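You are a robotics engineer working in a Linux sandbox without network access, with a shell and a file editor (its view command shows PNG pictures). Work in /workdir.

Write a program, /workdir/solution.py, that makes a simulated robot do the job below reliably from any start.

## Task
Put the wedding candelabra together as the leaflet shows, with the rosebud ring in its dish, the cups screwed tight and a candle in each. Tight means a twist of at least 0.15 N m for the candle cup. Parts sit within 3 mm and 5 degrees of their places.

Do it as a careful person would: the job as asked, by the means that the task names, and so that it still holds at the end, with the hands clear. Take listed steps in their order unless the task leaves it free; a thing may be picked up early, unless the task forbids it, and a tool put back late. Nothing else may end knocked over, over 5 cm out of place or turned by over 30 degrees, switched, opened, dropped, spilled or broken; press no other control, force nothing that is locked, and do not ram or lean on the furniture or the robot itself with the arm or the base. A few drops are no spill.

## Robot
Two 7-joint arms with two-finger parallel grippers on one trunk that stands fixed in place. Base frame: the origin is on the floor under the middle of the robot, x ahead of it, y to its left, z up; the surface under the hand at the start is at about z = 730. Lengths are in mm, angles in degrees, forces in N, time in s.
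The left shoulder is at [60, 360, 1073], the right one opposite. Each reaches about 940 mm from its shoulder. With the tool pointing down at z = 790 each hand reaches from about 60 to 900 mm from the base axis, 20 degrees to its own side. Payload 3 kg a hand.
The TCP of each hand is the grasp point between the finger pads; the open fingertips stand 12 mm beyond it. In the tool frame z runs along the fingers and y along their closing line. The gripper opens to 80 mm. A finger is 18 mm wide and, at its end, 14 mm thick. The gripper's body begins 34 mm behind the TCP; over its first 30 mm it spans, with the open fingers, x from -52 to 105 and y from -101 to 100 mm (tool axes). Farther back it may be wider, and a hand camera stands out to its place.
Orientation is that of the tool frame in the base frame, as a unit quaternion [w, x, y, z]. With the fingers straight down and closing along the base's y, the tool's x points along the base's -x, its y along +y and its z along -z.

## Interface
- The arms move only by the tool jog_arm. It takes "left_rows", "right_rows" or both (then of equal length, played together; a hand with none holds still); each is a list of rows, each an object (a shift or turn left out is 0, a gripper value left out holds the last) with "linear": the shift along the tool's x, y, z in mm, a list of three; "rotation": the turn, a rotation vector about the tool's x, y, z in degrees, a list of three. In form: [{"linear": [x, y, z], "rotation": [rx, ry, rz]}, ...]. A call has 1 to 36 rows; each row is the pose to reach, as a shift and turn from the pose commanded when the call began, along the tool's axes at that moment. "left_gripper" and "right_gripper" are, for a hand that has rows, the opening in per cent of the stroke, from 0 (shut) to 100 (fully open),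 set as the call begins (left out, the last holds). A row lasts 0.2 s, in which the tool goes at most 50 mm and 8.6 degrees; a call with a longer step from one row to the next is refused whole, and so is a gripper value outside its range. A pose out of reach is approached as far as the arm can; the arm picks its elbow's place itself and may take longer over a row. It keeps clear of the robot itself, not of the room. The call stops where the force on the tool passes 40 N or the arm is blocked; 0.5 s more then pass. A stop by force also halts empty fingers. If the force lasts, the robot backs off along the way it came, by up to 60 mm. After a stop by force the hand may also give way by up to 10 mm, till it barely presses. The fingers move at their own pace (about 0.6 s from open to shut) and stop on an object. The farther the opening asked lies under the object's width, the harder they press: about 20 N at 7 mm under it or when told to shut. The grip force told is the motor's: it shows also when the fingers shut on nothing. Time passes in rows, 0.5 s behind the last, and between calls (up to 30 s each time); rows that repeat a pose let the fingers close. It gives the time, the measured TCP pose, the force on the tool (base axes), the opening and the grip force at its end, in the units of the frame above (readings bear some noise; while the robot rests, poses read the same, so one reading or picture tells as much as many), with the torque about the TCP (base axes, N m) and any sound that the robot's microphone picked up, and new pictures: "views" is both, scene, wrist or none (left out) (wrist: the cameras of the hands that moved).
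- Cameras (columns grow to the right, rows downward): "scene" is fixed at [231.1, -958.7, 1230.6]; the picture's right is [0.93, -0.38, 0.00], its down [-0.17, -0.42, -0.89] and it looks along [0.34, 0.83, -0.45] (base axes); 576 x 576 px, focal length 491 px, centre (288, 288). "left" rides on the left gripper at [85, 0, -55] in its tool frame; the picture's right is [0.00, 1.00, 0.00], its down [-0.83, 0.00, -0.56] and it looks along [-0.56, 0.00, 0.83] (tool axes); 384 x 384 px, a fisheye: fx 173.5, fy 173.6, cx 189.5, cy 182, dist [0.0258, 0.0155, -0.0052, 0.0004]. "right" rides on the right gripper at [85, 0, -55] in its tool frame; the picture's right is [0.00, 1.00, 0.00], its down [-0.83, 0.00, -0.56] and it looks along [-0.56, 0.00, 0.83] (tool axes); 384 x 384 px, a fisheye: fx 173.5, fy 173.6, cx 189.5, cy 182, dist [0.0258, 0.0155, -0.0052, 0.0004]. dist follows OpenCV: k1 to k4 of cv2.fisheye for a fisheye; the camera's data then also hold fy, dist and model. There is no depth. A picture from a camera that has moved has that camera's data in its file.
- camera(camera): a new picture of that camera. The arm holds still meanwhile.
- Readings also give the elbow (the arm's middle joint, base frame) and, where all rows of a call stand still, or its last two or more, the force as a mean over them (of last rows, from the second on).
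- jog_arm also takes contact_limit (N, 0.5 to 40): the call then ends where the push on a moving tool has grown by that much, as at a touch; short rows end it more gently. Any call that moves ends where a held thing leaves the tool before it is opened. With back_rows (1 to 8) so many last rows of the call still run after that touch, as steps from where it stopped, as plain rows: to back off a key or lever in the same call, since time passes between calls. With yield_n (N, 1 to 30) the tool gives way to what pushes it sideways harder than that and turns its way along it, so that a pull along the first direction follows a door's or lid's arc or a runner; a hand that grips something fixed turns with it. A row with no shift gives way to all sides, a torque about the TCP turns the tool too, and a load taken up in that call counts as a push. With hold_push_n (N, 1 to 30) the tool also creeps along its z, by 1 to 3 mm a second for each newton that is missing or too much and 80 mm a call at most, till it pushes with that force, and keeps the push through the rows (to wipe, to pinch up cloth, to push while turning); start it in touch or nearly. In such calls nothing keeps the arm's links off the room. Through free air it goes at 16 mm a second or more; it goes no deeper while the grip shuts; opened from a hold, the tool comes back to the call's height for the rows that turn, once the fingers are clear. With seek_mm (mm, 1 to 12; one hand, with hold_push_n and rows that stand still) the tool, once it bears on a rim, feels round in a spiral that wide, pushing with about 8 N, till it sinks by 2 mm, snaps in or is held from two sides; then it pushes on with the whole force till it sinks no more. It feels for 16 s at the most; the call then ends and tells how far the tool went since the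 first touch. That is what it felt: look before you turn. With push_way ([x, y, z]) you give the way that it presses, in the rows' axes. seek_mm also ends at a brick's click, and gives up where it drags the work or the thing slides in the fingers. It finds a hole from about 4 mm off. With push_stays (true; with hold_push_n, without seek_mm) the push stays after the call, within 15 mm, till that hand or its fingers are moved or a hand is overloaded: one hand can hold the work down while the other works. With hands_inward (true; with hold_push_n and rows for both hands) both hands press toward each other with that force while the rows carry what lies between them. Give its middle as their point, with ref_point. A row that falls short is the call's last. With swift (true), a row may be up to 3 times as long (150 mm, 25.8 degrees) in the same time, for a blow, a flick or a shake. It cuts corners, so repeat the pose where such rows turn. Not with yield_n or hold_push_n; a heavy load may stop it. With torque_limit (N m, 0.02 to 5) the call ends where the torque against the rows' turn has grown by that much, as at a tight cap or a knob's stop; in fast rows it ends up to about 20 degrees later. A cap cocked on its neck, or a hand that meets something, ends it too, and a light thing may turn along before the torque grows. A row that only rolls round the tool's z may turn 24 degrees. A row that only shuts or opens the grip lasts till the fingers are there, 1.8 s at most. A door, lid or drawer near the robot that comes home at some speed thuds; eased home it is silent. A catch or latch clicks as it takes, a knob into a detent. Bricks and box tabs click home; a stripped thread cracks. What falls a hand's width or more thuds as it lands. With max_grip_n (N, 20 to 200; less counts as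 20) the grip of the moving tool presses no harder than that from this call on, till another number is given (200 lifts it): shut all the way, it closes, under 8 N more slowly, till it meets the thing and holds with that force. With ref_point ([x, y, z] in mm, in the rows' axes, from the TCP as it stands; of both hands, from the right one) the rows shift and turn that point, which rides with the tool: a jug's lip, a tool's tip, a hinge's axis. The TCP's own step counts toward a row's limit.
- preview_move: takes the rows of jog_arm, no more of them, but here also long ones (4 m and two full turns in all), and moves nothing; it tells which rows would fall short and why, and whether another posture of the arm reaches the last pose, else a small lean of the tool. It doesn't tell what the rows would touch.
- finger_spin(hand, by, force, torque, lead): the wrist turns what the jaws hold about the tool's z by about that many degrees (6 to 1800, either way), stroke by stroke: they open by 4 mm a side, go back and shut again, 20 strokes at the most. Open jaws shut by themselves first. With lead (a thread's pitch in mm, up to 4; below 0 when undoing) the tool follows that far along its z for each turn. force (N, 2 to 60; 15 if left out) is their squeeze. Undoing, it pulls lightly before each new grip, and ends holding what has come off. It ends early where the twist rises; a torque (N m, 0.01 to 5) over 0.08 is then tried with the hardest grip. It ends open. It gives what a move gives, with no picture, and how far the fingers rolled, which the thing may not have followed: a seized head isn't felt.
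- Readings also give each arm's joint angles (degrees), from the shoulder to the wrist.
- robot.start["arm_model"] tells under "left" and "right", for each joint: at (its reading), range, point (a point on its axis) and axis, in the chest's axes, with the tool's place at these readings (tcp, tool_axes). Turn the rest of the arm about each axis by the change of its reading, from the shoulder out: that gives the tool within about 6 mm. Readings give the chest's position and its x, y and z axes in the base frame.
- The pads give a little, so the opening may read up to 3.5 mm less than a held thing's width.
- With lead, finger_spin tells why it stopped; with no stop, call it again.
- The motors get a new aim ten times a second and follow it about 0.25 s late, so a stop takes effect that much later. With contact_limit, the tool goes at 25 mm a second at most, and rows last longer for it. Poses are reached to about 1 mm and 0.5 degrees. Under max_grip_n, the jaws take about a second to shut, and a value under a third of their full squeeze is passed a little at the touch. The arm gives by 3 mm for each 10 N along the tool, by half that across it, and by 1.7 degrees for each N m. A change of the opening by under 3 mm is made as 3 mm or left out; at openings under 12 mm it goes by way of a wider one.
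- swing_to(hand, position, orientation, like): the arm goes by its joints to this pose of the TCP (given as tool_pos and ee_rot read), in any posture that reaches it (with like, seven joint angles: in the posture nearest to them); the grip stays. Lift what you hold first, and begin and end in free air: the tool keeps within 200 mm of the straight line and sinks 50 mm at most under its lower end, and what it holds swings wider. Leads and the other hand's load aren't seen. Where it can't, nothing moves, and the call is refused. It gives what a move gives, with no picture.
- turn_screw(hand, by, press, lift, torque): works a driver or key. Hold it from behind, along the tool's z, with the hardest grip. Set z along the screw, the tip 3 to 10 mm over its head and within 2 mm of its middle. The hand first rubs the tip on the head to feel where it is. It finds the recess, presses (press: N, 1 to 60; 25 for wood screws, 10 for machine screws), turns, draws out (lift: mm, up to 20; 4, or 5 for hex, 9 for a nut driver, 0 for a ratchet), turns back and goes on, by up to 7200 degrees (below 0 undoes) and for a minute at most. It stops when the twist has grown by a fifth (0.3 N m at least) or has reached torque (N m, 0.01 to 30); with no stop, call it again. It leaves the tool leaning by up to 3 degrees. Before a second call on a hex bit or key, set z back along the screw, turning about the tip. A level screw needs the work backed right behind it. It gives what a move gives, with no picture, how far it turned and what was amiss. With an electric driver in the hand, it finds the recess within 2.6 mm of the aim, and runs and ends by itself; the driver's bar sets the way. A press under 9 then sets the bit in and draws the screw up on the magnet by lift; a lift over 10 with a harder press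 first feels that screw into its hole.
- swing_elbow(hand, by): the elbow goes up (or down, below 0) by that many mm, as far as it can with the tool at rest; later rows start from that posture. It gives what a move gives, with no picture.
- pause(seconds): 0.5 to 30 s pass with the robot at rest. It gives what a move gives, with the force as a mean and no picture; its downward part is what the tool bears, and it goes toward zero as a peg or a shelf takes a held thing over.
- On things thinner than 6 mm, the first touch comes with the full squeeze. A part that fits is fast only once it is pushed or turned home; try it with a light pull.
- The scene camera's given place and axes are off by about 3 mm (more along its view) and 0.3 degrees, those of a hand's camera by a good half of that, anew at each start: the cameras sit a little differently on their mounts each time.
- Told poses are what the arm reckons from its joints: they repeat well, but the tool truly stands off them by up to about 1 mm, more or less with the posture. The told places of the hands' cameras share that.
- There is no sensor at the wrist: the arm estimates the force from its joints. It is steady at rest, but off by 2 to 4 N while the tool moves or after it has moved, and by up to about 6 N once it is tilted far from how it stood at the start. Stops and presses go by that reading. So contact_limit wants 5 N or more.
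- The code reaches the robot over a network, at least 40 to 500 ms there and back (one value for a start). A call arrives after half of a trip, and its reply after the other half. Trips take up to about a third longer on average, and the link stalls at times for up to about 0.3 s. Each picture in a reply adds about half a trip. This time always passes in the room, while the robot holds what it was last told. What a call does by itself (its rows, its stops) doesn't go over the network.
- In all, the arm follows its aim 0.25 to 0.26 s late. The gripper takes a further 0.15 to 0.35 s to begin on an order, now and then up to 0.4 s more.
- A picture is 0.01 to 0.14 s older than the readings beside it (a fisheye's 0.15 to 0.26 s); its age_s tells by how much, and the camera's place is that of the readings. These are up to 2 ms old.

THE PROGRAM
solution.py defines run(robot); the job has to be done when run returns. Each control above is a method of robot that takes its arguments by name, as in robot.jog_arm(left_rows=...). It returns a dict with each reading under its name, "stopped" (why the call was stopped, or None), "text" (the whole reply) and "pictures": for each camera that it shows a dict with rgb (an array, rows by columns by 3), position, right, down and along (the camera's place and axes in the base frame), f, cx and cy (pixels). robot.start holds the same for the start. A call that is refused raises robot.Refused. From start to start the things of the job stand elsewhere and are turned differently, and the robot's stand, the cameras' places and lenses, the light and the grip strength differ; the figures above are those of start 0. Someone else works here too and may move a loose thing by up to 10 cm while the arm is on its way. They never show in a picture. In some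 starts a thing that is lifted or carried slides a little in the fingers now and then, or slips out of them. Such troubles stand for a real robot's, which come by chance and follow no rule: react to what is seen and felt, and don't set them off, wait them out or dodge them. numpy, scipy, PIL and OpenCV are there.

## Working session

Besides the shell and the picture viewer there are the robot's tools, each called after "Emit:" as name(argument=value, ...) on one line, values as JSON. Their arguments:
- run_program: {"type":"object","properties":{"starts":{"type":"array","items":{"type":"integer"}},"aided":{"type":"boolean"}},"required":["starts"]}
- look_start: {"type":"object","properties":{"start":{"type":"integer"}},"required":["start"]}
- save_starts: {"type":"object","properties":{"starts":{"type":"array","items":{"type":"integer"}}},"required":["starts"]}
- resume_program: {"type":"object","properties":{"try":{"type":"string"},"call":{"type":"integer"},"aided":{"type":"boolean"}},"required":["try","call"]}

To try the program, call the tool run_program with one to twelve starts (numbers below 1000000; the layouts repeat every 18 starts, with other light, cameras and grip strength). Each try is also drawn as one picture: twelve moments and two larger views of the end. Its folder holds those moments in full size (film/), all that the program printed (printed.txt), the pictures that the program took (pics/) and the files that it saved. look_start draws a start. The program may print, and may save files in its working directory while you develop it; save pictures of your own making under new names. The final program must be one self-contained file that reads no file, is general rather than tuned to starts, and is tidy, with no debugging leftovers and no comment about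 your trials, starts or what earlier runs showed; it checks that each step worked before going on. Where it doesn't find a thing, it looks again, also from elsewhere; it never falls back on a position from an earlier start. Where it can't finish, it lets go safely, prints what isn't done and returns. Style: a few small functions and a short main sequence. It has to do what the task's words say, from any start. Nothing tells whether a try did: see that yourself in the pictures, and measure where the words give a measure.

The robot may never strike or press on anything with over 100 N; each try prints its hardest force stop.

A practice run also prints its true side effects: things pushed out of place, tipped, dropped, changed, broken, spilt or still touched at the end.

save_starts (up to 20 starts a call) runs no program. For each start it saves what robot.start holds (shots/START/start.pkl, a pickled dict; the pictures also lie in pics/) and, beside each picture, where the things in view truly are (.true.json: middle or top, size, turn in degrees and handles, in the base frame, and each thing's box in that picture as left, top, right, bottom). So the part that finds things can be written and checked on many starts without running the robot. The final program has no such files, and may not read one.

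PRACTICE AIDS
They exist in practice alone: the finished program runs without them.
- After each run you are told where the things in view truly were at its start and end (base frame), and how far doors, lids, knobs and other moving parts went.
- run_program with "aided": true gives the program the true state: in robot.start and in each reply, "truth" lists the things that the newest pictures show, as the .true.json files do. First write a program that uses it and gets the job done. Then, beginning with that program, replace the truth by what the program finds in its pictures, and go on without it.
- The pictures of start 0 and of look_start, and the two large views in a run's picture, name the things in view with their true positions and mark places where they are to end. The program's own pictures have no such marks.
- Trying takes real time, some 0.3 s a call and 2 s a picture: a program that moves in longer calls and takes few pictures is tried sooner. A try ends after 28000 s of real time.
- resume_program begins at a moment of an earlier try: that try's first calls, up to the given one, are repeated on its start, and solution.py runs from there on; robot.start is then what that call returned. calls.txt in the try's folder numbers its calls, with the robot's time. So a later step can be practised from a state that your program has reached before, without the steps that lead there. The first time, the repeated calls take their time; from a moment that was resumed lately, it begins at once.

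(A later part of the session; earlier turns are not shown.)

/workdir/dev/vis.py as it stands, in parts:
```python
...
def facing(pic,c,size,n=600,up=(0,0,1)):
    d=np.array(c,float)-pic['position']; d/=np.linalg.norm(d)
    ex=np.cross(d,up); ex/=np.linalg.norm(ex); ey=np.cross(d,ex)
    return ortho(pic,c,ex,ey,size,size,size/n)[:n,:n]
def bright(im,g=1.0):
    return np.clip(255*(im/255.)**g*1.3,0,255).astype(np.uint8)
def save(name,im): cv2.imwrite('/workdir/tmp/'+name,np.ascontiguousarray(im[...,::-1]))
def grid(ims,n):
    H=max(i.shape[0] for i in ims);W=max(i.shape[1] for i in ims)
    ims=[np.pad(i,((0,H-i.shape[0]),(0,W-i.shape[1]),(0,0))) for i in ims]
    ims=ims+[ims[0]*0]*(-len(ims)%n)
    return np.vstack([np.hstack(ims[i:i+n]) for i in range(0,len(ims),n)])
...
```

View /workdir/start0/pics/000_scene.png

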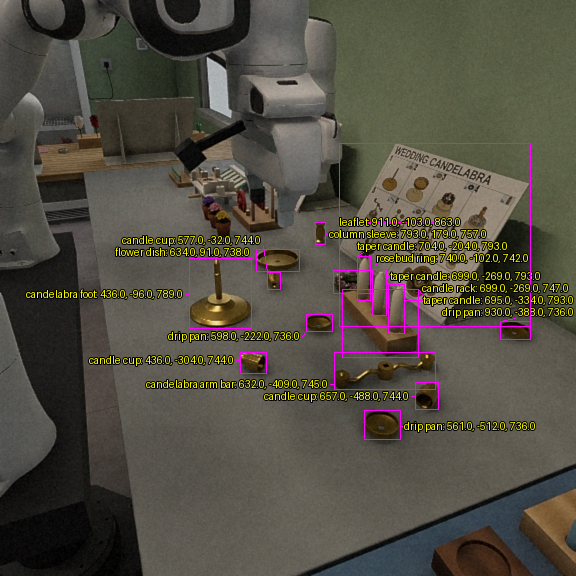

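View /workdir/tmp/lay.png

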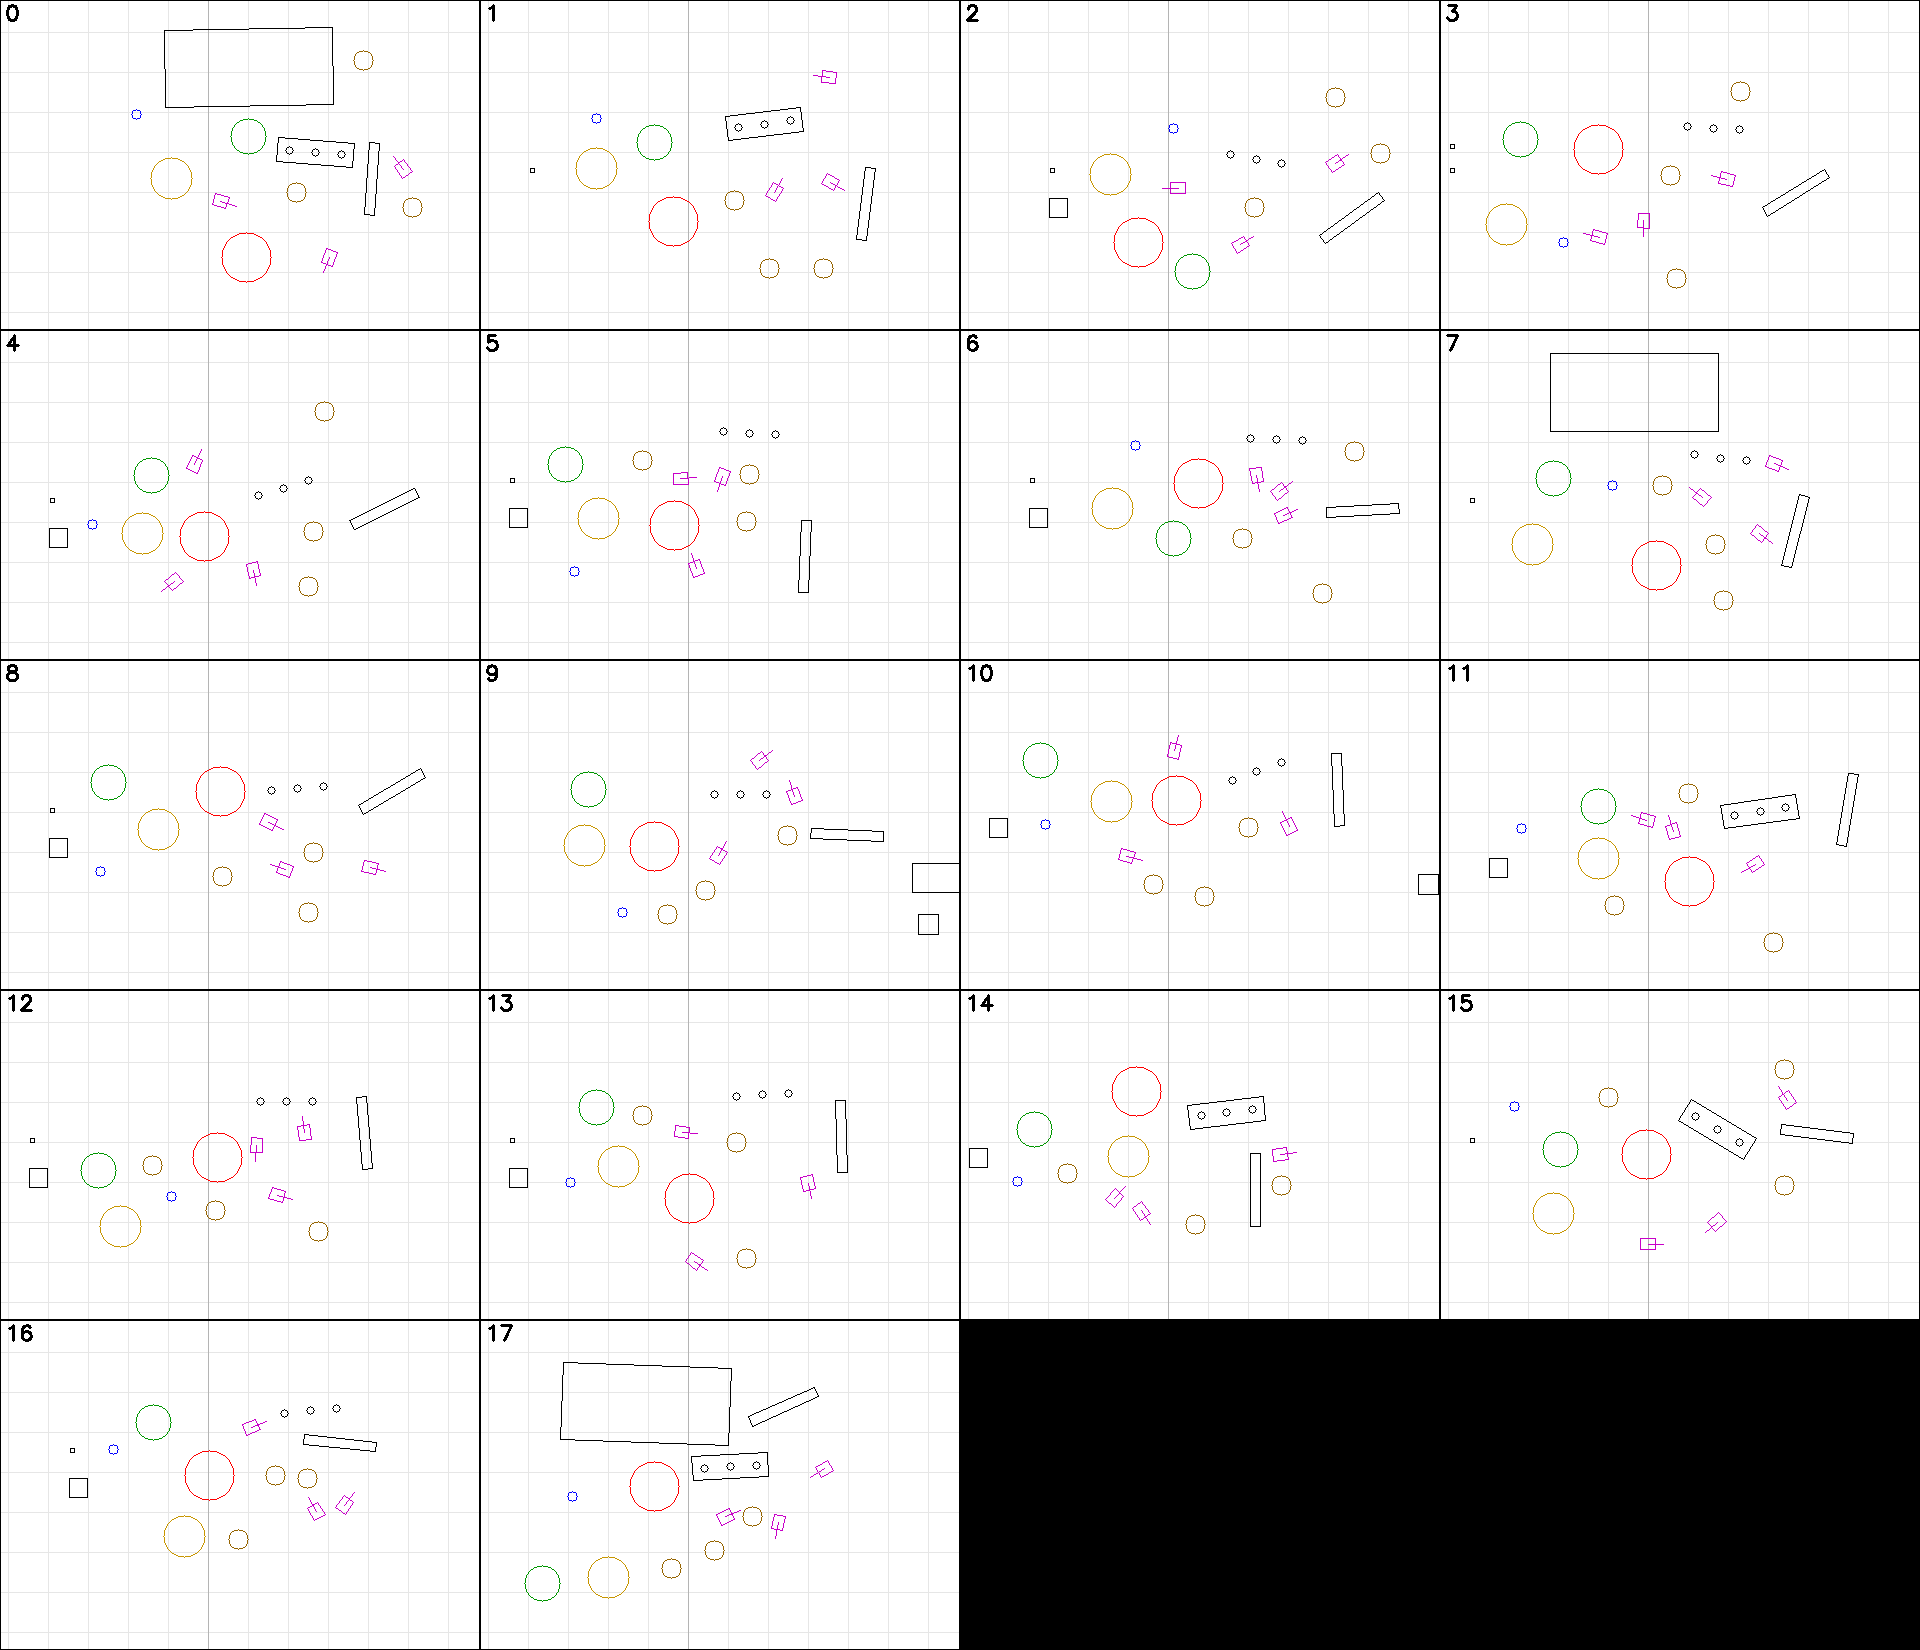

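```bash
cd /workdir && ls runs runs/014_start0 runs/014_start0/pics tmp && cat runs/014_start0/printed.txt | cut -c1-260 | head -50; cat shots/0/pics/000_right.true.json | head -c 1500
```

```text
runs:
002_start0
003_start0
004_start0
005_start0
006_start0
007_start0
008_start0
009_start0
010_start0
011_start0
012_start0
013_start0
014_start0

runs/014_start0:
calls.txt
film
film.png
pics
printed.txt
shots.pkl
solution.py

runs/014_start0/pics:
157_right.json
157_right.png
158_right.json
158_right.png
159_right.json
159_right.png
165_right.json
165_right.png
168_right.json
168_right.png
173_right.json
173_right.png
175_right.json
175_right.png
177_right.json
177_right.png
182_right.json
182_right.png
188_right.json
188_right.png
190_right.json
190_right.png
192_right.json
192_right.png
195_right.json
195_right.png

tmp:
a.png
b.png
c.png
lay.png
m0.png
m1.png
m2.png
   TRUE candelabra arm bar [381.0, 0.0, 834.0] yaw 90.0 tilt 0 [819.0, 849.0]
   TRUE drip pan [381.0, 0.0, 847.0] yaw 60.0 tilt 0 [841.0, 853.0]
   TRUE drip pan [930.0, -388.0, 736.0] yaw 155.0 tilt 0 [730.0, 742.0]
   TRUE drip pan [381.0, -77.0, 847.0] yaw 44.0 tilt 0 [841.0, 853.0]
 t 235.2 p [443.1, -307.0, 746.1] F [1.4, 2.3, -1.3] M [0.03, 0.13, 0.46] w 50.0 0.0 j [  0  33   1 128  17  60   9] 
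       ['stops so far: 1, the hardest at 40 N']
cup t 236.9 p [443.3, -307.1, 746.1] F [0.7, 2.2, -1.7] M [0.21, 0.06, 0.46] w 34.4 19.8 j [  1  33   1 127  16  60   9] 
       ['stops so far: 1, the hardest at 40 N']
   TRUE candle cup [436.0, -302.0, 745.0] yaw 178.0 tilt 89 [729.0, 760.0]
   TRUE candle cup [657.0, -488.0, 744.0] yaw 37.0 tilt 90 [730.0, 759.0]
   TRUE candle cup [577.0, -32.0, 744.0] yaw -108.0 tilt 90 [730.0, 759.0]
   TRUE candle cup [436.0, -300.0, 915.0] yaw 177.0 tilt 89 [899.0, 930.0]
   TRUE candle cup [657.0, -488.0, 744.0] yaw 37.0 tilt 90 [730.0, 759.0]
   TRUE candle cup [577.0, -32.0, 744.0] yaw -108.0 tilt 90 [730.0, 759.0]
 t 245.1 p [380.0, -77.5, 885.4] F [-1.3, 0.1, -1.5] M [0.06, -0.22, -0.1] w 34.4 20.2 j [-40 -53  94 164 -32 -16 102] 
       ['stops so far: 1, the hardest at 40 N']
   TRUE candle cup [381.0, -75.0, 877.0] yaw -180.0 tilt 26 [854.0, 900.0]
   TRUE candle cup [657.0, -488.0, 744.0] yaw 37.0 tilt 90 [730.0, 759.0]
   TRUE candle cup [577.0, -32.0, 744.0] yaw -108.0 tilt 90 [730.0, 759.0]
lowered t 247.3 p [379.7, -76.5, 871.3] F [-0.6, 2.9, -0.3] M [0.24, -0.26, -0.08] w 34.4 19.9 j [-42 -54  99 164 -26 -18  99] stopped in row 8 (right hand): the force on the tool changed by as muc
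       ['stops so far: 1, the hardest at 40 N']
   TRUE candle cup [381.0, -73.0, 863.0] yaw -180.0 tilt 27 [840.0, 886.0]
   TRUE candle cup [657.0, -488.0, 744.0] yaw 37.0 tilt 90 [730.0, 759.0]
   TRUE candle cup [577.0, -32.0, 744.0] yaw -108.0 tilt 90 [730.0, 759.0]
   TRUE candle cup [379.0, -78.0, 860.0] yaw 179.0 tilt 52 [834.0, 886.0]
   TRUE candle cup [657.0, -488.0, 744.0] yaw 37.0 tilt 90 [730.0, 759.0]
   TRUE candle cup [577.0, -32.0, 744.0] yaw -108.0 tilt 90 [730.0, 759.0]
{'name': 'candle cup', 'centre': [371.0, -76.0, 858.0], 'size': [29.0, 29.0, 36.0], 'yaw': -174.0, 'tilt': 63, 'foot_top_z': [832.0, 883.0]}
 t 257.8 p [380.5, -77.4, 879.8] F [-0.5, 3.9, -2.5] M [-0.34, -0.03, -0.1] w 45.2 0.0 j [ 20   1  21 151  -1  28  42] 
       ['stops so far: 1, the hardest at 40 N']
spin t 260.7 p [380.3, -78.3, 880.3] F [-1.2, 2.7, -1.5] M [-0.19, -0.01, -0.07] w 0.0 15.0 j [ 20   0  21 152   0  27  41] the jaws are shut, and hold nothing
       ['stops so far: 1, the hardest at 40 N', 'fingers rolled: 0.0', 'strokes: 0', 'stopped: the jaws are shut, and hold nothing']
{'name': 'candle cup', 'centre': [357.0, -79.0, 854.0], 'size': [29.0, 29.0, 36.0], 'yaw': 160.0, 'tilt': 83, 'foot_top_z': [833.0, 875.0]}
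spin t 263.0 p [380.3, -78.3, 880.4] F [-1.2, 2.7, -1.5] M [-0.19, -0.01, -0.07] w 0.0 15.7 j [ 20   0  21 152   0  27  41] the jaws are shut, and hold nothing
       ['stops so far: 1, the hardest at 40 N', 'fingers rolled: 0.0', 'strokes: 0', 'stopped: the jaws are shut, and hold nothing']
{'name': 'candle cup', 'centre': [357.0, -79.0, 854.0], 'size': [29.0, 29.0, 36.0], 'yaw': 160.0, 'tilt': 83, 'foot_top_z': [833.0, 874.0]}
spin t 265.2 p [380.3, -78.3, 880.4] F [-1.3, 2.6, -1.4] M [-0.18, -0.02, -0.07] w 0.0 15.5 j [ 20   0  21 152   0  27  41] the jaws are shut, and hold nothing
       ['stops so far: 1, the hardest at 40 N', 'fingers rolled: 0.0', 'strokes: 0', 'stopped: the jaws are shut, and hold nothing']
{'name': 'candle cup', 'centre': [357.0, -79.0, 854.0], 'size': [29.0, 29.0, 36.0], 'yaw': 160.0, 'tilt': 83, 'foot_top_z': [833.0, 874.0]}
spin t 267.4 p [380.3, -78.3, 880.4] F [-1.1, 2.6, -1.4] M [-0.18, 0.0, -0.07] w 0.0 15.1 j [ 20   0  21 152   0  27  41] the jaws are shut, and hold nothing
       ['stops so far: 1, the hardest at 40 N', 'fingers rolled: 0.0', 'strokes: 0', 'stopped: the jaws are shut, and hold nothing']
{'name': 'candle cup', 'centre': [357.0, -79.0, 854.0], 'size': [29.0, 29.0, 36.0], 'yaw': 160.0, 'tilt': 83, 'foot_top_z': [833.0, 874.0]}
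{"time_s": 0.0, "things": [{"name": "candelabra foot", "centre": [436.0, -96.0, 789.0], "size": [127.0, 127.0, 119.0], "yaw": -65.0, "tilt": 0, "foot_top_z": [730.0, 849.0], "box": [290, 97, 347, 154]}, {"name": "flower dish", "centre": [634.0, 91.0, 738.0], "size": [107.0, 107.0, 16.0], "yaw": -15.0, "tilt": 0, "foot_top_z": [730.0, 746.0], "box": [324, 176, 349, 204]}, {"name": "rosebud ring", "centre": [740.0, -102.0, 742.0], "size": [90.0, 90.0, 25.0], "yaw": 15.0, "tilt": 0, "foot_top_z": [730.0, 755.0], "box": [270, 206, 295, 229]}, {"name": "column sleeve", "centre": [793.0, 179.0, 757.0], "size": [28.0, 28.0, 54.0], "yaw": 163.0, "tilt": 0, "foot_top_z": [730.0, 784.0], "box": [329, 215, 343, 232]}, {"name": "candelabra arm bar", "centre": [632.0, -409.0, 745.0], "size": [181.0, 25.0, 30.0], "yaw": -4.0, "tilt": 0, "foot_top_z": [730.0, 760.0], "box": [185, 161, 199, 219]}, {"name": "drip pan", "centre": [598.0, -222.0, 736.0], "size": [50.0, 50.0, 12.0], "yaw": 60.0, "tilt": 0, "foot_top_z": [730.0, 742.0], "box": [251, 172, 269, 190]}, {"name": "taper candle", "centre": [704.0, -204.0, 793.0], "size": [21.0, 21.0, 110.0], "yaw": -94.0, "tilt": 0, "foot_top_z": [738.0, 848.0], "box": [256, 212, 269, 227]}, {"name": "drip pan", "centre": [930.0, -388.0, 736.0], "size": [50.0, 50.0, 12.0], "yaw": 155.0, "tilt": 0, "foot_top_z": [730.0, 742.0], "box": [190, 249, 203, 258]}, {"name": "taper candle", "centre": [699.0, -269.0, 793.0], "size": [21.0, 21.0, 110.0], "yaw": -9
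```

```bash
cd /workdir && cat > tmp/t.py <<'E'
import sys; sys.path.insert(0,'dev')
from vis import *
from scipy.spatial.transform import Rotation as Rot
S=pickle.load(open('runs/014_start0/shots.pkl','rb'))
ims=[]
for i,s in enumerate(S[:9]):
    q=s['read']['right_ee_rot'];R=Rot.from_quat([*q[1:],q[0]]).as_matrix()
    print(i,s['tag'],s['read']['right_tool_pos'],np.round(R[:,1],2),[(t['centre'],t['yaw'],t['tilt']) for t in s['truth'] if 'cup' in t['name']][:1])
    if i in(2,3,4,6):
        t=[t for t in s['truth'] if 'cup' in t['name']][0]
        ims.append(bright(facing(s['pic'],t['centre'],90,500,up=R[:,0] if i>2 else (0,0,1)),.8))
save('a.png',grid(ims,2))
E
python3 tmp/t.py
```

```text
0 tell [398.4, -250.0, 949.6] [0.   1.   0.01] [([436.0, -304.0, 744.0], 159.0, 90)]
1 find [398.4, -250.0, 949.6] [0.   1.   0.01] [([436.0, -304.0, 744.0], 159.0, 90)]
2 find [398.4, -250.0, 949.6] [0.   1.   0.01] [([436.0, -304.0, 744.0], 159.0, 90)]
3 tell [443.3, -307.1, 746.1] [ 0.36  0.93 -0.  ] [([436.0, -302.0, 745.0], 178.0, 89)]
4 cup held [443.3, -305.6, 915.9] [ 0.36  0.93 -0.  ] [([436.0, -300.0, 915.0], 177.0, 89)]
5 cup over [380.0, -77.5, 885.4] [0. 1. 0.] [([381.0, -75.0, 877.0], -180.0, 26)]
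6 cup on [379.7, -76.5, 871.3] [0.   1.   0.01] [([381.0, -73.0, 863.0], -180.0, 27)]
7 cup free [380.0, -77.9, 871.0] [ 0.  1. -0.] [([379.0, -78.0, 860.0], 179.0, 52)]
8 find [381.0, -78.4, 930.2] [-0.    1.   -0.01] [([371.0, -76.0, 858.0], -174.0, 63)]
```

View /workdir/tmp/a.png

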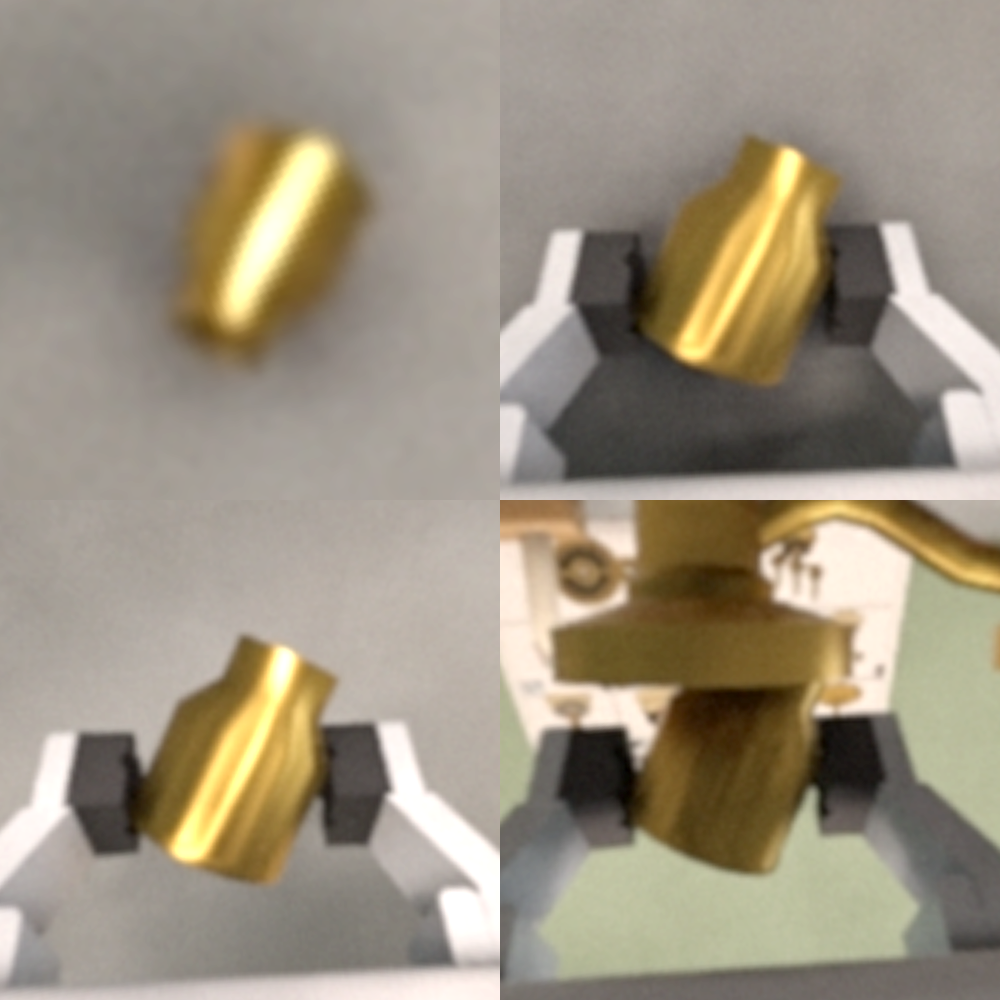

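```bash
cd /workdir && cat > tmp/t.py <<'E'
import sys; sys.path.insert(0,'dev')
from vis import *
from scipy.spatial.transform import Rotation as Rot
ims=[]
for s,h in((0,'right'),(3,'right'),(7,'left'),(11,'right')):
    S=pickle.load(open(f'shots/{s}/start.pkl','rb'))
    p=S['pictures'][h]
    ims.append(cv2.resize(p['rgb'],None,fx=1.5,fy=1.5,interpolation=cv2.INTER_CUBIC))
    print({k:v for k,v in p.items() if k!='rgb'}, S[h+'_grip_width'])
save('a.png',grid(ims,2))
E
python3 tmp/t.py
```

```text
{'position': array([ 348.8, -412.4, 1105.6]), 'right': array([-3.5e-03,  1.0e+00,  8.0e-04]), 'down': array([0.8269, 0.0025, 0.5624]), 'along': array([ 0.5624,  0.0026, -0.8269]), 'f': 173.5, 'cx': 189.5, 'cy': 182.0, 'fy': 173.6, 'dist': array([ 0.0258,  0.0155, -0.0052,  0.0004]), 'model': 'fisheye', 'age_s': 0.164} 80.0
{'position': array([ 412.4, -190.5, 1075.4]), 'right': array([1.5e-03, 1.0e+00, 1.0e-04]), 'down': array([ 0.8259, -0.0013,  0.5638]), 'along': array([ 5.638e-01, -6.000e-04, -8.259e-01]), 'f': 173.5, 'cx': 189.5, 'cy': 182.0, 'fy': 173.6, 'dist': array([ 0.0258,  0.0155, -0.0052,  0.0004]), 'model': 'fisheye', 'age_s': 0.206} 80.1
{'position': array([ 564. ,  122.7, 1062. ]), 'right': array([-0.0045,  1.    , -0.0017]), 'down': array([0.8289, 0.0046, 0.5595]), 'along': array([ 0.5595,  0.0011, -0.8289]), 'f': 173.5, 'cx': 189.5, 'cy': 182.0, 'fy': 173.6, 'dist': array([ 0.0258,  0.0155, -0.0052,  0.0004]), 'model': 'fisheye', 'age_s': 0.226} 80.0
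{'position': array([ 362.3, -283.3, 1090.1]), 'right': array([ 5.e-04,  1.e+00, -0.e+00]), 'down': array([ 8.281e-01, -4.000e-04,  5.606e-01]), 'along': array([ 5.606e-01, -3.000e-04, -8.281e-01]), 'f': 173.5, 'cx': 189.5, 'cy': 182.0, 'fy': 173.6, 'dist': array([ 0.0258,  0.0155, -0.0052,  0.0004]), 'model': 'fisheye', 'age_s': 0.186} 80.0
```

View /workdir/tmp/a.png

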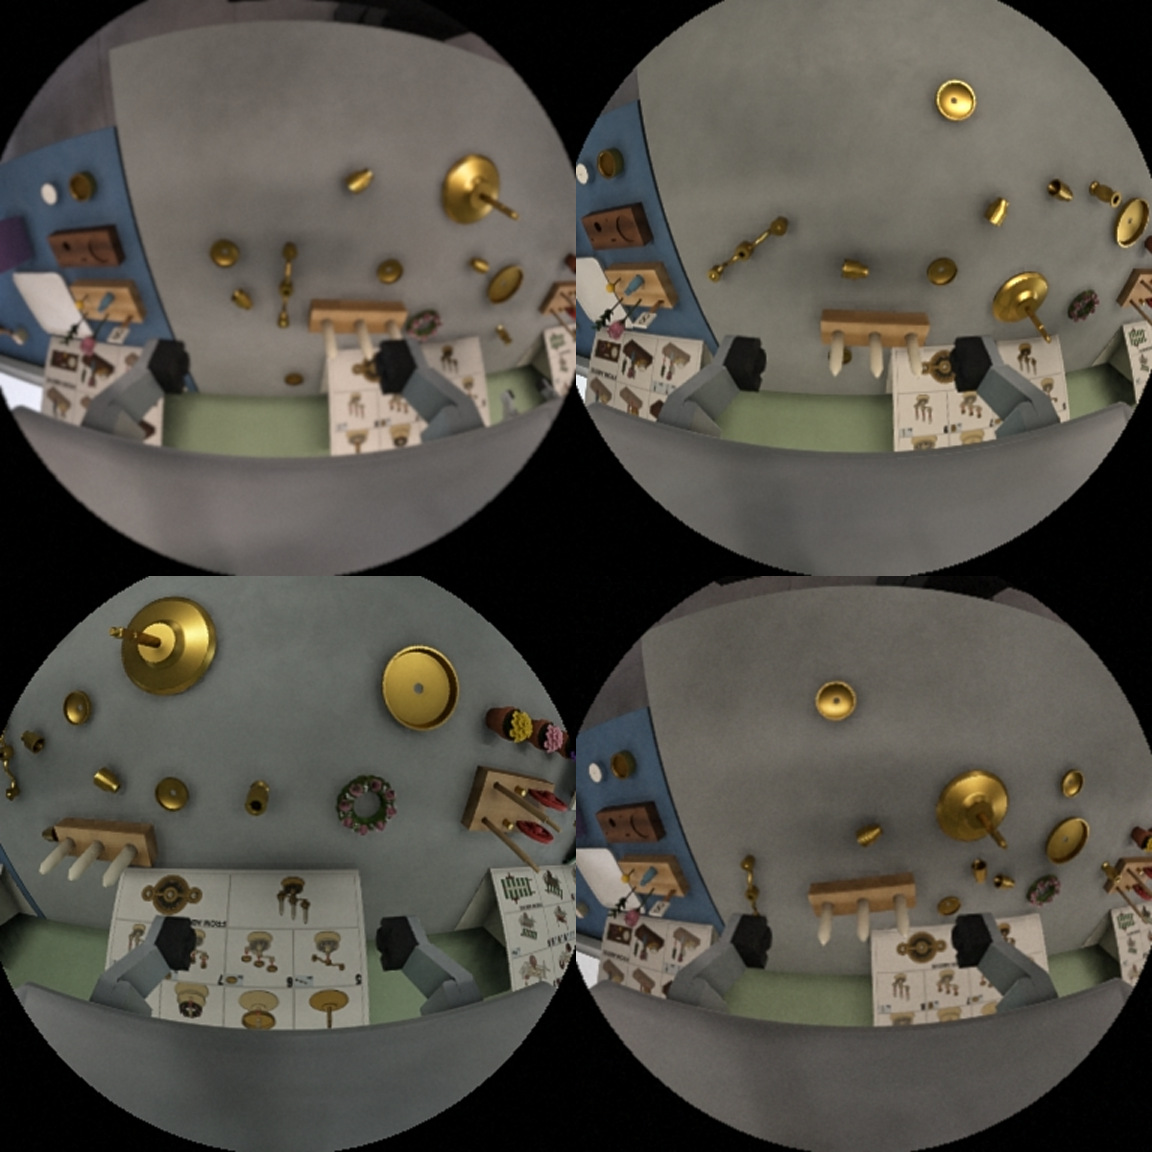

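```bash
cd /workdir && cat > dev/see.py <<'E'
import numpy as np, cv2
from scipy.spatial.transform import Rotation as Rot
from scipy.ndimage import gaussian_filter1d
Z = np.array([0, 0, 1.])
def unit(v): return v / np.linalg.norm(v, axis=-1, keepdims=True)
def vr(w): return Rot.from_rotvec(w, degrees=True).as_matrix()
def rv(R): return Rot.from_matrix(R).as_rotvec(degrees=True)
def dirv(a): return np.array([np.cos(np.radians(a)), np.sin(np.radians(a)), 0])
def circle(r, z, x=0., n=32):
    a = np.arange(n) * 2 * np.pi / n
    return np.c_[x + r * np.cos(a), r * np.sin(a), np.full(n, float(z))]
def lathe(*runs, x=0.):
    return [np.vstack([circle(r, z, x) for r, z in run]) for run in runs]
class View:
    def __init__(s, pic, shift=np.zeros(3)):
        s.pic = pic
        s.axes = np.array([pic['right'], pic['down'], pic['along']])
        s.eye = np.array(pic['position']) + shift @ s.axes
        rgb = pic['rgb'].astype(np.float32)
        px = rgb[20:230:3, 60:330:3].reshape(-1, 3) + 1
        ch = np.log(px / px.mean(1, keepdims=True))
        grey = (np.abs(ch).max(1) < .12) & (px.mean(1) > 50)
        tone = np.median(px[grey], 0)
        s.rgb = rgb / tone.astype(np.float32)
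        s.yellow = (s.rgb[..., 0] + s.rgb[..., 1]) / 2 - s.rgb[..., 2]
    def pixels(s, P):
        c = (P - s.eye) @ s.axes.T; p = s.pic
        r = np.hypot(c[..., 0], c[..., 1]) + 1e-9; th = np.arctan2(r, c[..., 2])
        k = th * np.polyval([*p['dist'][::-1], 1], th * th) / r
        return np.stack([p['cx'] + p['f'] * k * c[..., 0], p['cy'] + p['fy'] * k * c[..., 1]], -1)
    def sample(s, img, P):
        m = s.pixels(P).astype(np.float32)
        return cv2.remap(img, m[..., 0], m[..., 1], cv2.INTER_CUBIC)
def outline(view, pieces, gap=1.0):
    """Points of the pieces' silhouette and their outward normals."""
    ez = unit(np.vstack(pieces).mean(0) - view.eye); ex = unit(np.cross(ez, view.axes[1] + .1)); ey = np.cross(ez, ex)
    flat = lambda P: (P - view.eye) @ np.array([ex, ey]).T / ((P - view.eye) @ ez)[:, None]
    hulls = [P[cv2.convexHull(np.float32(1000 * flat(P)), returnPoints=False)[:, 0]] for P in pieces]
    pts, nrm, own, planes = [], [], [], []
    for i, H in enumerate(hulls):
        E = np.roll(H, -1, 0) - H
        N = unit(np.cross(E, H - view.eye)); N *= np.sign(np.sum(N * (H - H.mean(0))))
        q = flat(H); L = np.r_[0, np.cumsum(np.linalg.norm(np.roll(q, -1, 0) - q, axis=1))] * view.pic['f']
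        t = np.interp(np.arange(.5, L[-1], gap), L, np.arange(len(L))); k = t.astype(int)
        pts.append(H[k] + (t - k)[:, None] * E[k]); nrm.append(N[k]); own.append(np.full(len(k), i)); planes.append(N)
    P, N, own = np.vstack(pts), np.vstack(nrm), np.concatenate(own)
    free = np.ones(len(P), bool)
    for i, M in enumerate(planes):
        free &= (own == i) | (((P + .3 * N - view.eye) @ M.T).max(1) > 0)
    return P[free], N[free]
def edges(view, img, P, N, reach):
    px = np.linalg.norm(P - view.eye, axis=1) / view.pic['f']
    t = np.arange(-reach - 2, reach + 2.01, .25)
    prof = view.sample(img, P[:, None] + (t[None] * px[:, None])[..., None] * N[:, None])
    fall = -gaussian_filter1d(prof, 2., axis=1, order=1, mode='nearest') * 4
    k = 8 + np.argmax((fall * np.exp(-.5 * (t / (reach + .5)) ** 2))[:, 8:-8], 1); i = np.arange(len(P))
    a, b, c = fall[i, k - 1], fall[i, k], fall[i, k + 1]
    off = t[k] + .25 * np.clip(.5 * (a - c) / np.minimum(a - 2 * b + c, -1e-6), -2, 2)
    inner, outer = prof[i, k - 7], prof[i, k + 7]
    good = (b > .04) & (outer < .45 * inner)
    return off, px, good
def fit(views, shape, p, R, free, chan='yellow', reach=(6, 4, 3, 2, 2, 1.5), info=None):
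    """free: rows of (shift, turn in degrees), each as large as it may be wrong."""
    free = np.array(free, float); total = np.zeros(len(free) + 1)
    for rch in reach:
        A, b, w, used = [], [], [], []
        for v in views:
            P, N = outline(v, [Q @ R.T + p for Q in shape])
            off, px, good = edges(v, getattr(v, chan), P, N, rch)
            J = N @ free[:, :3].T + np.radians(np.cross(P - p, N)) @ free[:, 3:].T
            A.append(np.c_[J / px[:, None], np.full(len(P), .3)]); b.append(off); w.append(good); used.append((P, N, off * px, good))
        A, b, good = np.vstack(A), np.concatenate(b), np.concatenate(w)
        x = np.zeros(len(total)); total[-1] = 0
        for it in range(4):
            w = good / (1 + ((b - A @ x) / (rch * (.5, .3, .2, .2)[it])) ** 2)
            x = np.linalg.solve(A.T @ (A * w[:, None]) + np.eye(len(x)), A.T @ (w * b) - total)
        total += x; step = x[:-1] @ free
        p, R = p + step[:3], vr(step[3:]) @ R
    res = b - A @ x
    if info is not None: info.update(used=used, grow=x[-1] * .3, rms=np.sqrt(np.median(res[good] ** 2)) if good.any() else 9, n=len(b))
    return p, R, np.mean(good & (np.abs(res) < .7))
CUP = lathe([(9, 0), (9, 8)], [(9, 8), (14, 14), (14.5, 36)])
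def lying(yaw):
    return np.array([np.cross(Z, dirv(yaw)) * -1, -Z, dirv(yaw)]).T if 0 else np.array([np.cross(dirv(yaw), Z) * -1, Z, dirv(yaw)]).T
def draw(view, shape, p, R, size=80, n=480, info=None, k=0):
    c = np.vstack(shape).mean(0) @ R.T + p
    ez = unit(c - view.eye); ex = unit(np.cross(view.axes[1], ez)); ey = np.cross(ez, ex); d = np.linalg.norm(c - view.eye)
    u = (np.arange(n) + .5 - n / 2) * size / n
    im = np.clip(view.sample(view.rgb, c + u[None, :, None] * ex + u[:, None, None] * ey) * 150, 0, 255).astype(np.uint8)
    def dot(P, col):
        for q in P:
            q = q - view.eye; q = q * d / (q @ ez)
            cv2.circle(im, (int(n / 2 + q @ ex * n / size), int(n / 2 + q @ ey * n / size)), 1, col, -1)
    dot(outline(view, [Q @ R.T + p for Q in shape])[0], (0, 0, 255))
    if info:
        P, N, off, good = info['used'][k]; dot((P + off[:, None] * N)[good], (255, 0, 0))
    return im
E
cat > tmp/t.py <<'E'
import sys; sys.path.insert(0,'dev')
from vis import *
from see import *
np.set_printoptions(precision=2,suppress=True)
S=pickle.load(open('runs/014_start0/shots.pkl','rb'))
ims=[]
for i in (2,3):
    s=S[i]; v=View(s['pic']); t=[t for t in s['truth'] if 'cup' in t['name']][0]
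    R=lying(-42); print(np.linalg.det(R)); p=np.array(t['centre'])-18*R[:,2]; p[2]=744.5
    inf={}
    p,R,q=fit([v],CUP,p,R,[[10,0,0,0,0,0],[0,10,0,0,0,0],[0,0,0,0,0,20]],info=inf)
    print(p+18*R[:,2],np.degrees(np.arctan2(R[1,2],R[0,2])),q,inf['grow'],inf['rms'],t['centre'])
    ims.append(draw(v,CUP,p,R,60,600,inf))
save('a.png',grid(ims,2))
E
python3 tmp/t.py
```

```text
1.0000000000000002
[ 434.45 -305.26  744.5 ] -49.700211442595524 0.9054054054054054 -0.2372555506296537 0.21435784515434356 [436.0, -304.0, 744.0]
1.0000000000000002
[ 436.34 -301.97  744.5 ] -46.60519319926771 0.7899543378995434 0.43990046372493913 0.36599352313677064 [436.0, -302.0, 745.0]
```

View /workdir/tmp/a.png

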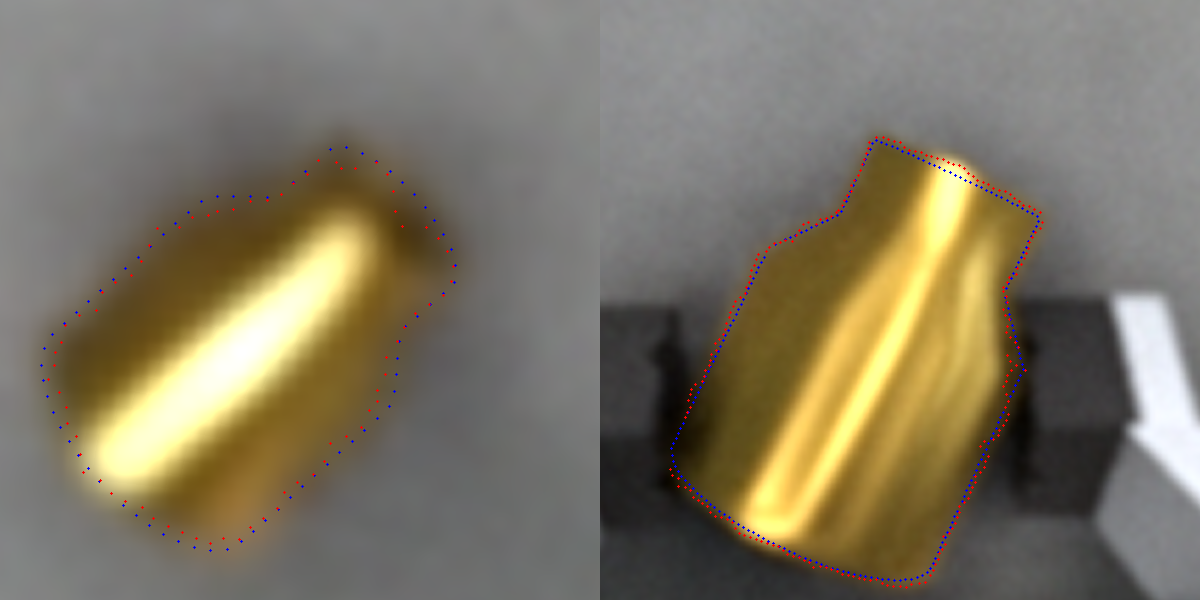

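```bash
cd /workdir && cat > tmp/t.py <<'E'
import pickle,numpy as np
np.set_printoptions(precision=2,suppress=True,linewidth=200)
S=pickle.load(open('shots/0/start.pkl','rb'))
print([k for k in S])
m=S['arm_model']
for h in m:
    print(h, type(m[h]))
    if isinstance(m[h],dict):
        for k,v in m[h].items():
            if isinstance(v,list) and isinstance(v[0],dict):
                for j in v: print('  ',j)
            else: print('  ',k,v)
    else: print(m[h])
for s in range(18):
    S=pickle.load(open(f'shots/{s}/start.pkl','rb')); print(s,S['chest position'],S['left_tool_pos'],S['right_tool_pos'],S['left_ee_rot'])
E
python3 tmp/t.py
```

```text
['stopped', 'text', 'time_s', 'left_tool_pos', 'left_ee_rot', 'left_wrist_force', 'left_moment', 'left_grip_width', 'left_grip_force', 'left_joint angles', 'left_elbow', 'right_tool_pos', 'right_ee_rot', 'right_wrist_force', 'right_moment', 'right_grip_width', 'right_grip_force', 'right_joint angles', 'right_elbow', 'chest position', 'chest axes', 'pictures', 'arm_model']
left <class 'dict'>
   at [34.86, 35.5, -4.35, 80.8, 2.84, 63.73, 30.05]
   range [[-164.0, 164.0], [-99.0, 99.0], [-164.0, 164.0], [6.0, 174.0], [-164.0, 164.0], [-33.0, 179.0], [-209.0, 119.0]]
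   point [[60.0, 360.0, 0.0], [60.0, 360.0, 0.0], [210.6, 255.1, 257.3], [269.1, 222.0, 209.5], [596.7, 27.6, 113.9], [596.7, 27.6, 113.9], [673.0, -16.6, 7.0]]
   axis [[0.0, 0.0, -1.0], [0.5715, 0.8206, 0.0], [-0.4765, 0.3319, -0.8141], [0.5192, 0.8535, 0.044], [-0.7765, 0.4496, 0.4414], [0.5009, 0.8655, -0.0004], [-0.0009, 0.001, 1.0]]
   slides [False, False, False, False, False, False, False]
   tcp [673.1, -16.7, -93.0]
   tool_axes [[-1.0, 0.0002, -0.0009], [0.0002, 1.0, -0.001], [0.0009, -0.001, -1.0]]
right <class 'dict'>
   at [-7.55, -29.09, -0.41, 150.77, -0.22, 58.28, -7.95]
   range [[-164.0, 164.0], [-99.0, 99.0], [-164.0, 164.0], [6.0, 174.0], [-164.0, 164.0], [-33.0, 179.0], [-209.0, 119.0]]
   point [[60.0, -360.0, 0.0], [60.0, -360.0, 0.0], [-92.3, -339.8, 276.1], [-20.9, -349.9, 316.2], [345.7, -400.3, 184.8], [345.7, -400.3, 184.8], [433.0, -412.2, 77.8]]
   axis [[0.0, 0.0, 1.0], [0.1313, 0.9913, 0.0], [-0.482, 0.0639, 0.8738], [0.1376, 0.9905, 0.0035], [0.8432, -0.1152, -0.5252], [0.1355, 0.9908, 0.0002], [0.0007, 0.0001, -1.0]]
   slides [False, False, False, False, False, False, False]
   tcp [433.1, -412.2, -22.2]
   tool_axes [[-1.0, -0.0029, -0.0007], [-0.0029, 1.0, 0.0001], [0.0007, 0.0001, -1.0]]
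0 [0.1, 0.1, 1072.9] [673.1, -16.4, 980.0] [433.1, -412.1, 1050.8] [0.001, 0.0, 1.0, -0.001]
1 [-0.0, 0.0, 1073.1] [597.2, 113.6, 1071.0] [456.0, -259.9, 980.9] [0.0, 0.0, 1.0, 0.0]
2 [-0.1, -0.1, 1073.1] [591.9, 129.3, 980.4] [464.7, -259.7, 1052.1] [0.0, 0.0, 1.0, 0.0]
3 [-0.0, -0.1, 1073.1] [601.3, 273.5, 1044.6] [496.7, -191.2, 1020.9] [0.0, 0.0, 1.0, 0.0]
4 [-0.0, 0.0, 1072.9] [590.7, 250.1, 978.5] [631.6, -280.1, 1010.4] [0.0, 0.001, 1.0, 0.0]
5 [-0.0, -0.1, 1073.2] [589.3, 264.3, 1033.9] [518.5, -254.4, 1055.4] [0.0, 0.0, 1.0, 0.0]
6 [0.0, -0.1, 1072.9] [483.0, 45.0, 997.1] [478.5, -340.4, 1028.7] [0.0, 0.0, 1.0, 0.0]
7 [-0.0, 0.1, 1073.1] [649.0, 123.2, 1006.6] [462.3, -335.7, 1083.0] [-0.001, -0.002, 1.0, 0.0]
8 [-0.1, 0.0, 1073.0] [603.5, 147.4, 1039.7] [477.2, -244.4, 1022.0] [0.0, 0.0, 1.0, 0.0]
9 [-0.0, -0.1, 1073.1] [530.2, 177.7, 1034.6] [370.5, -642.1, 1001.6] [0.0, 0.001, 1.0, 0.0]
10 [0.2, -0.0, 1072.9] [474.3, 196.7, 1016.9] [345.0, -667.2, 1002.4] [0.0, 0.0, 1.0, 0.0]
11 [-0.0, 0.0, 1072.9] [480.2, 68.4, 1043.6] [448.6, -283.4, 1035.2] [0.0, 0.001, 1.0, 0.0]
12 [0.0, -0.2, 1073.0] [560.0, 150.1, 1028.0] [540.3, -309.9, 1069.8] [0.0, -0.001, 1.0, 0.0]
13 [0.1, 0.2, 1072.8] [559.5, 305.6, 1012.8] [619.0, -316.1, 1004.6] [0.0, 0.0, 1.0, 0.0]
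14 [0.1, 0.2, 1072.9] [468.1, 218.4, 1013.6] [610.0, -161.3, 1028.5] [0.001, 0.001, 1.0, 0.0]
15 [0.3, 0.1, 1073.0] [628.3, 230.2, 1058.1] [632.2, -221.2, 1070.5] [0.0, 0.0, 1.0, 0.0]
16 [-0.2, -0.1, 1073.0] [606.9, 245.4, 1073.5] [503.7, -274.8, 1070.3] [0.0, 0.0, 1.0, 0.0]
17 [0.1, -0.4, 1073.2] [617.1, 211.5, 1046.6] [623.9, -256.0, 1009.6] [0.0, 0.0, 1.0, 0.0]
```

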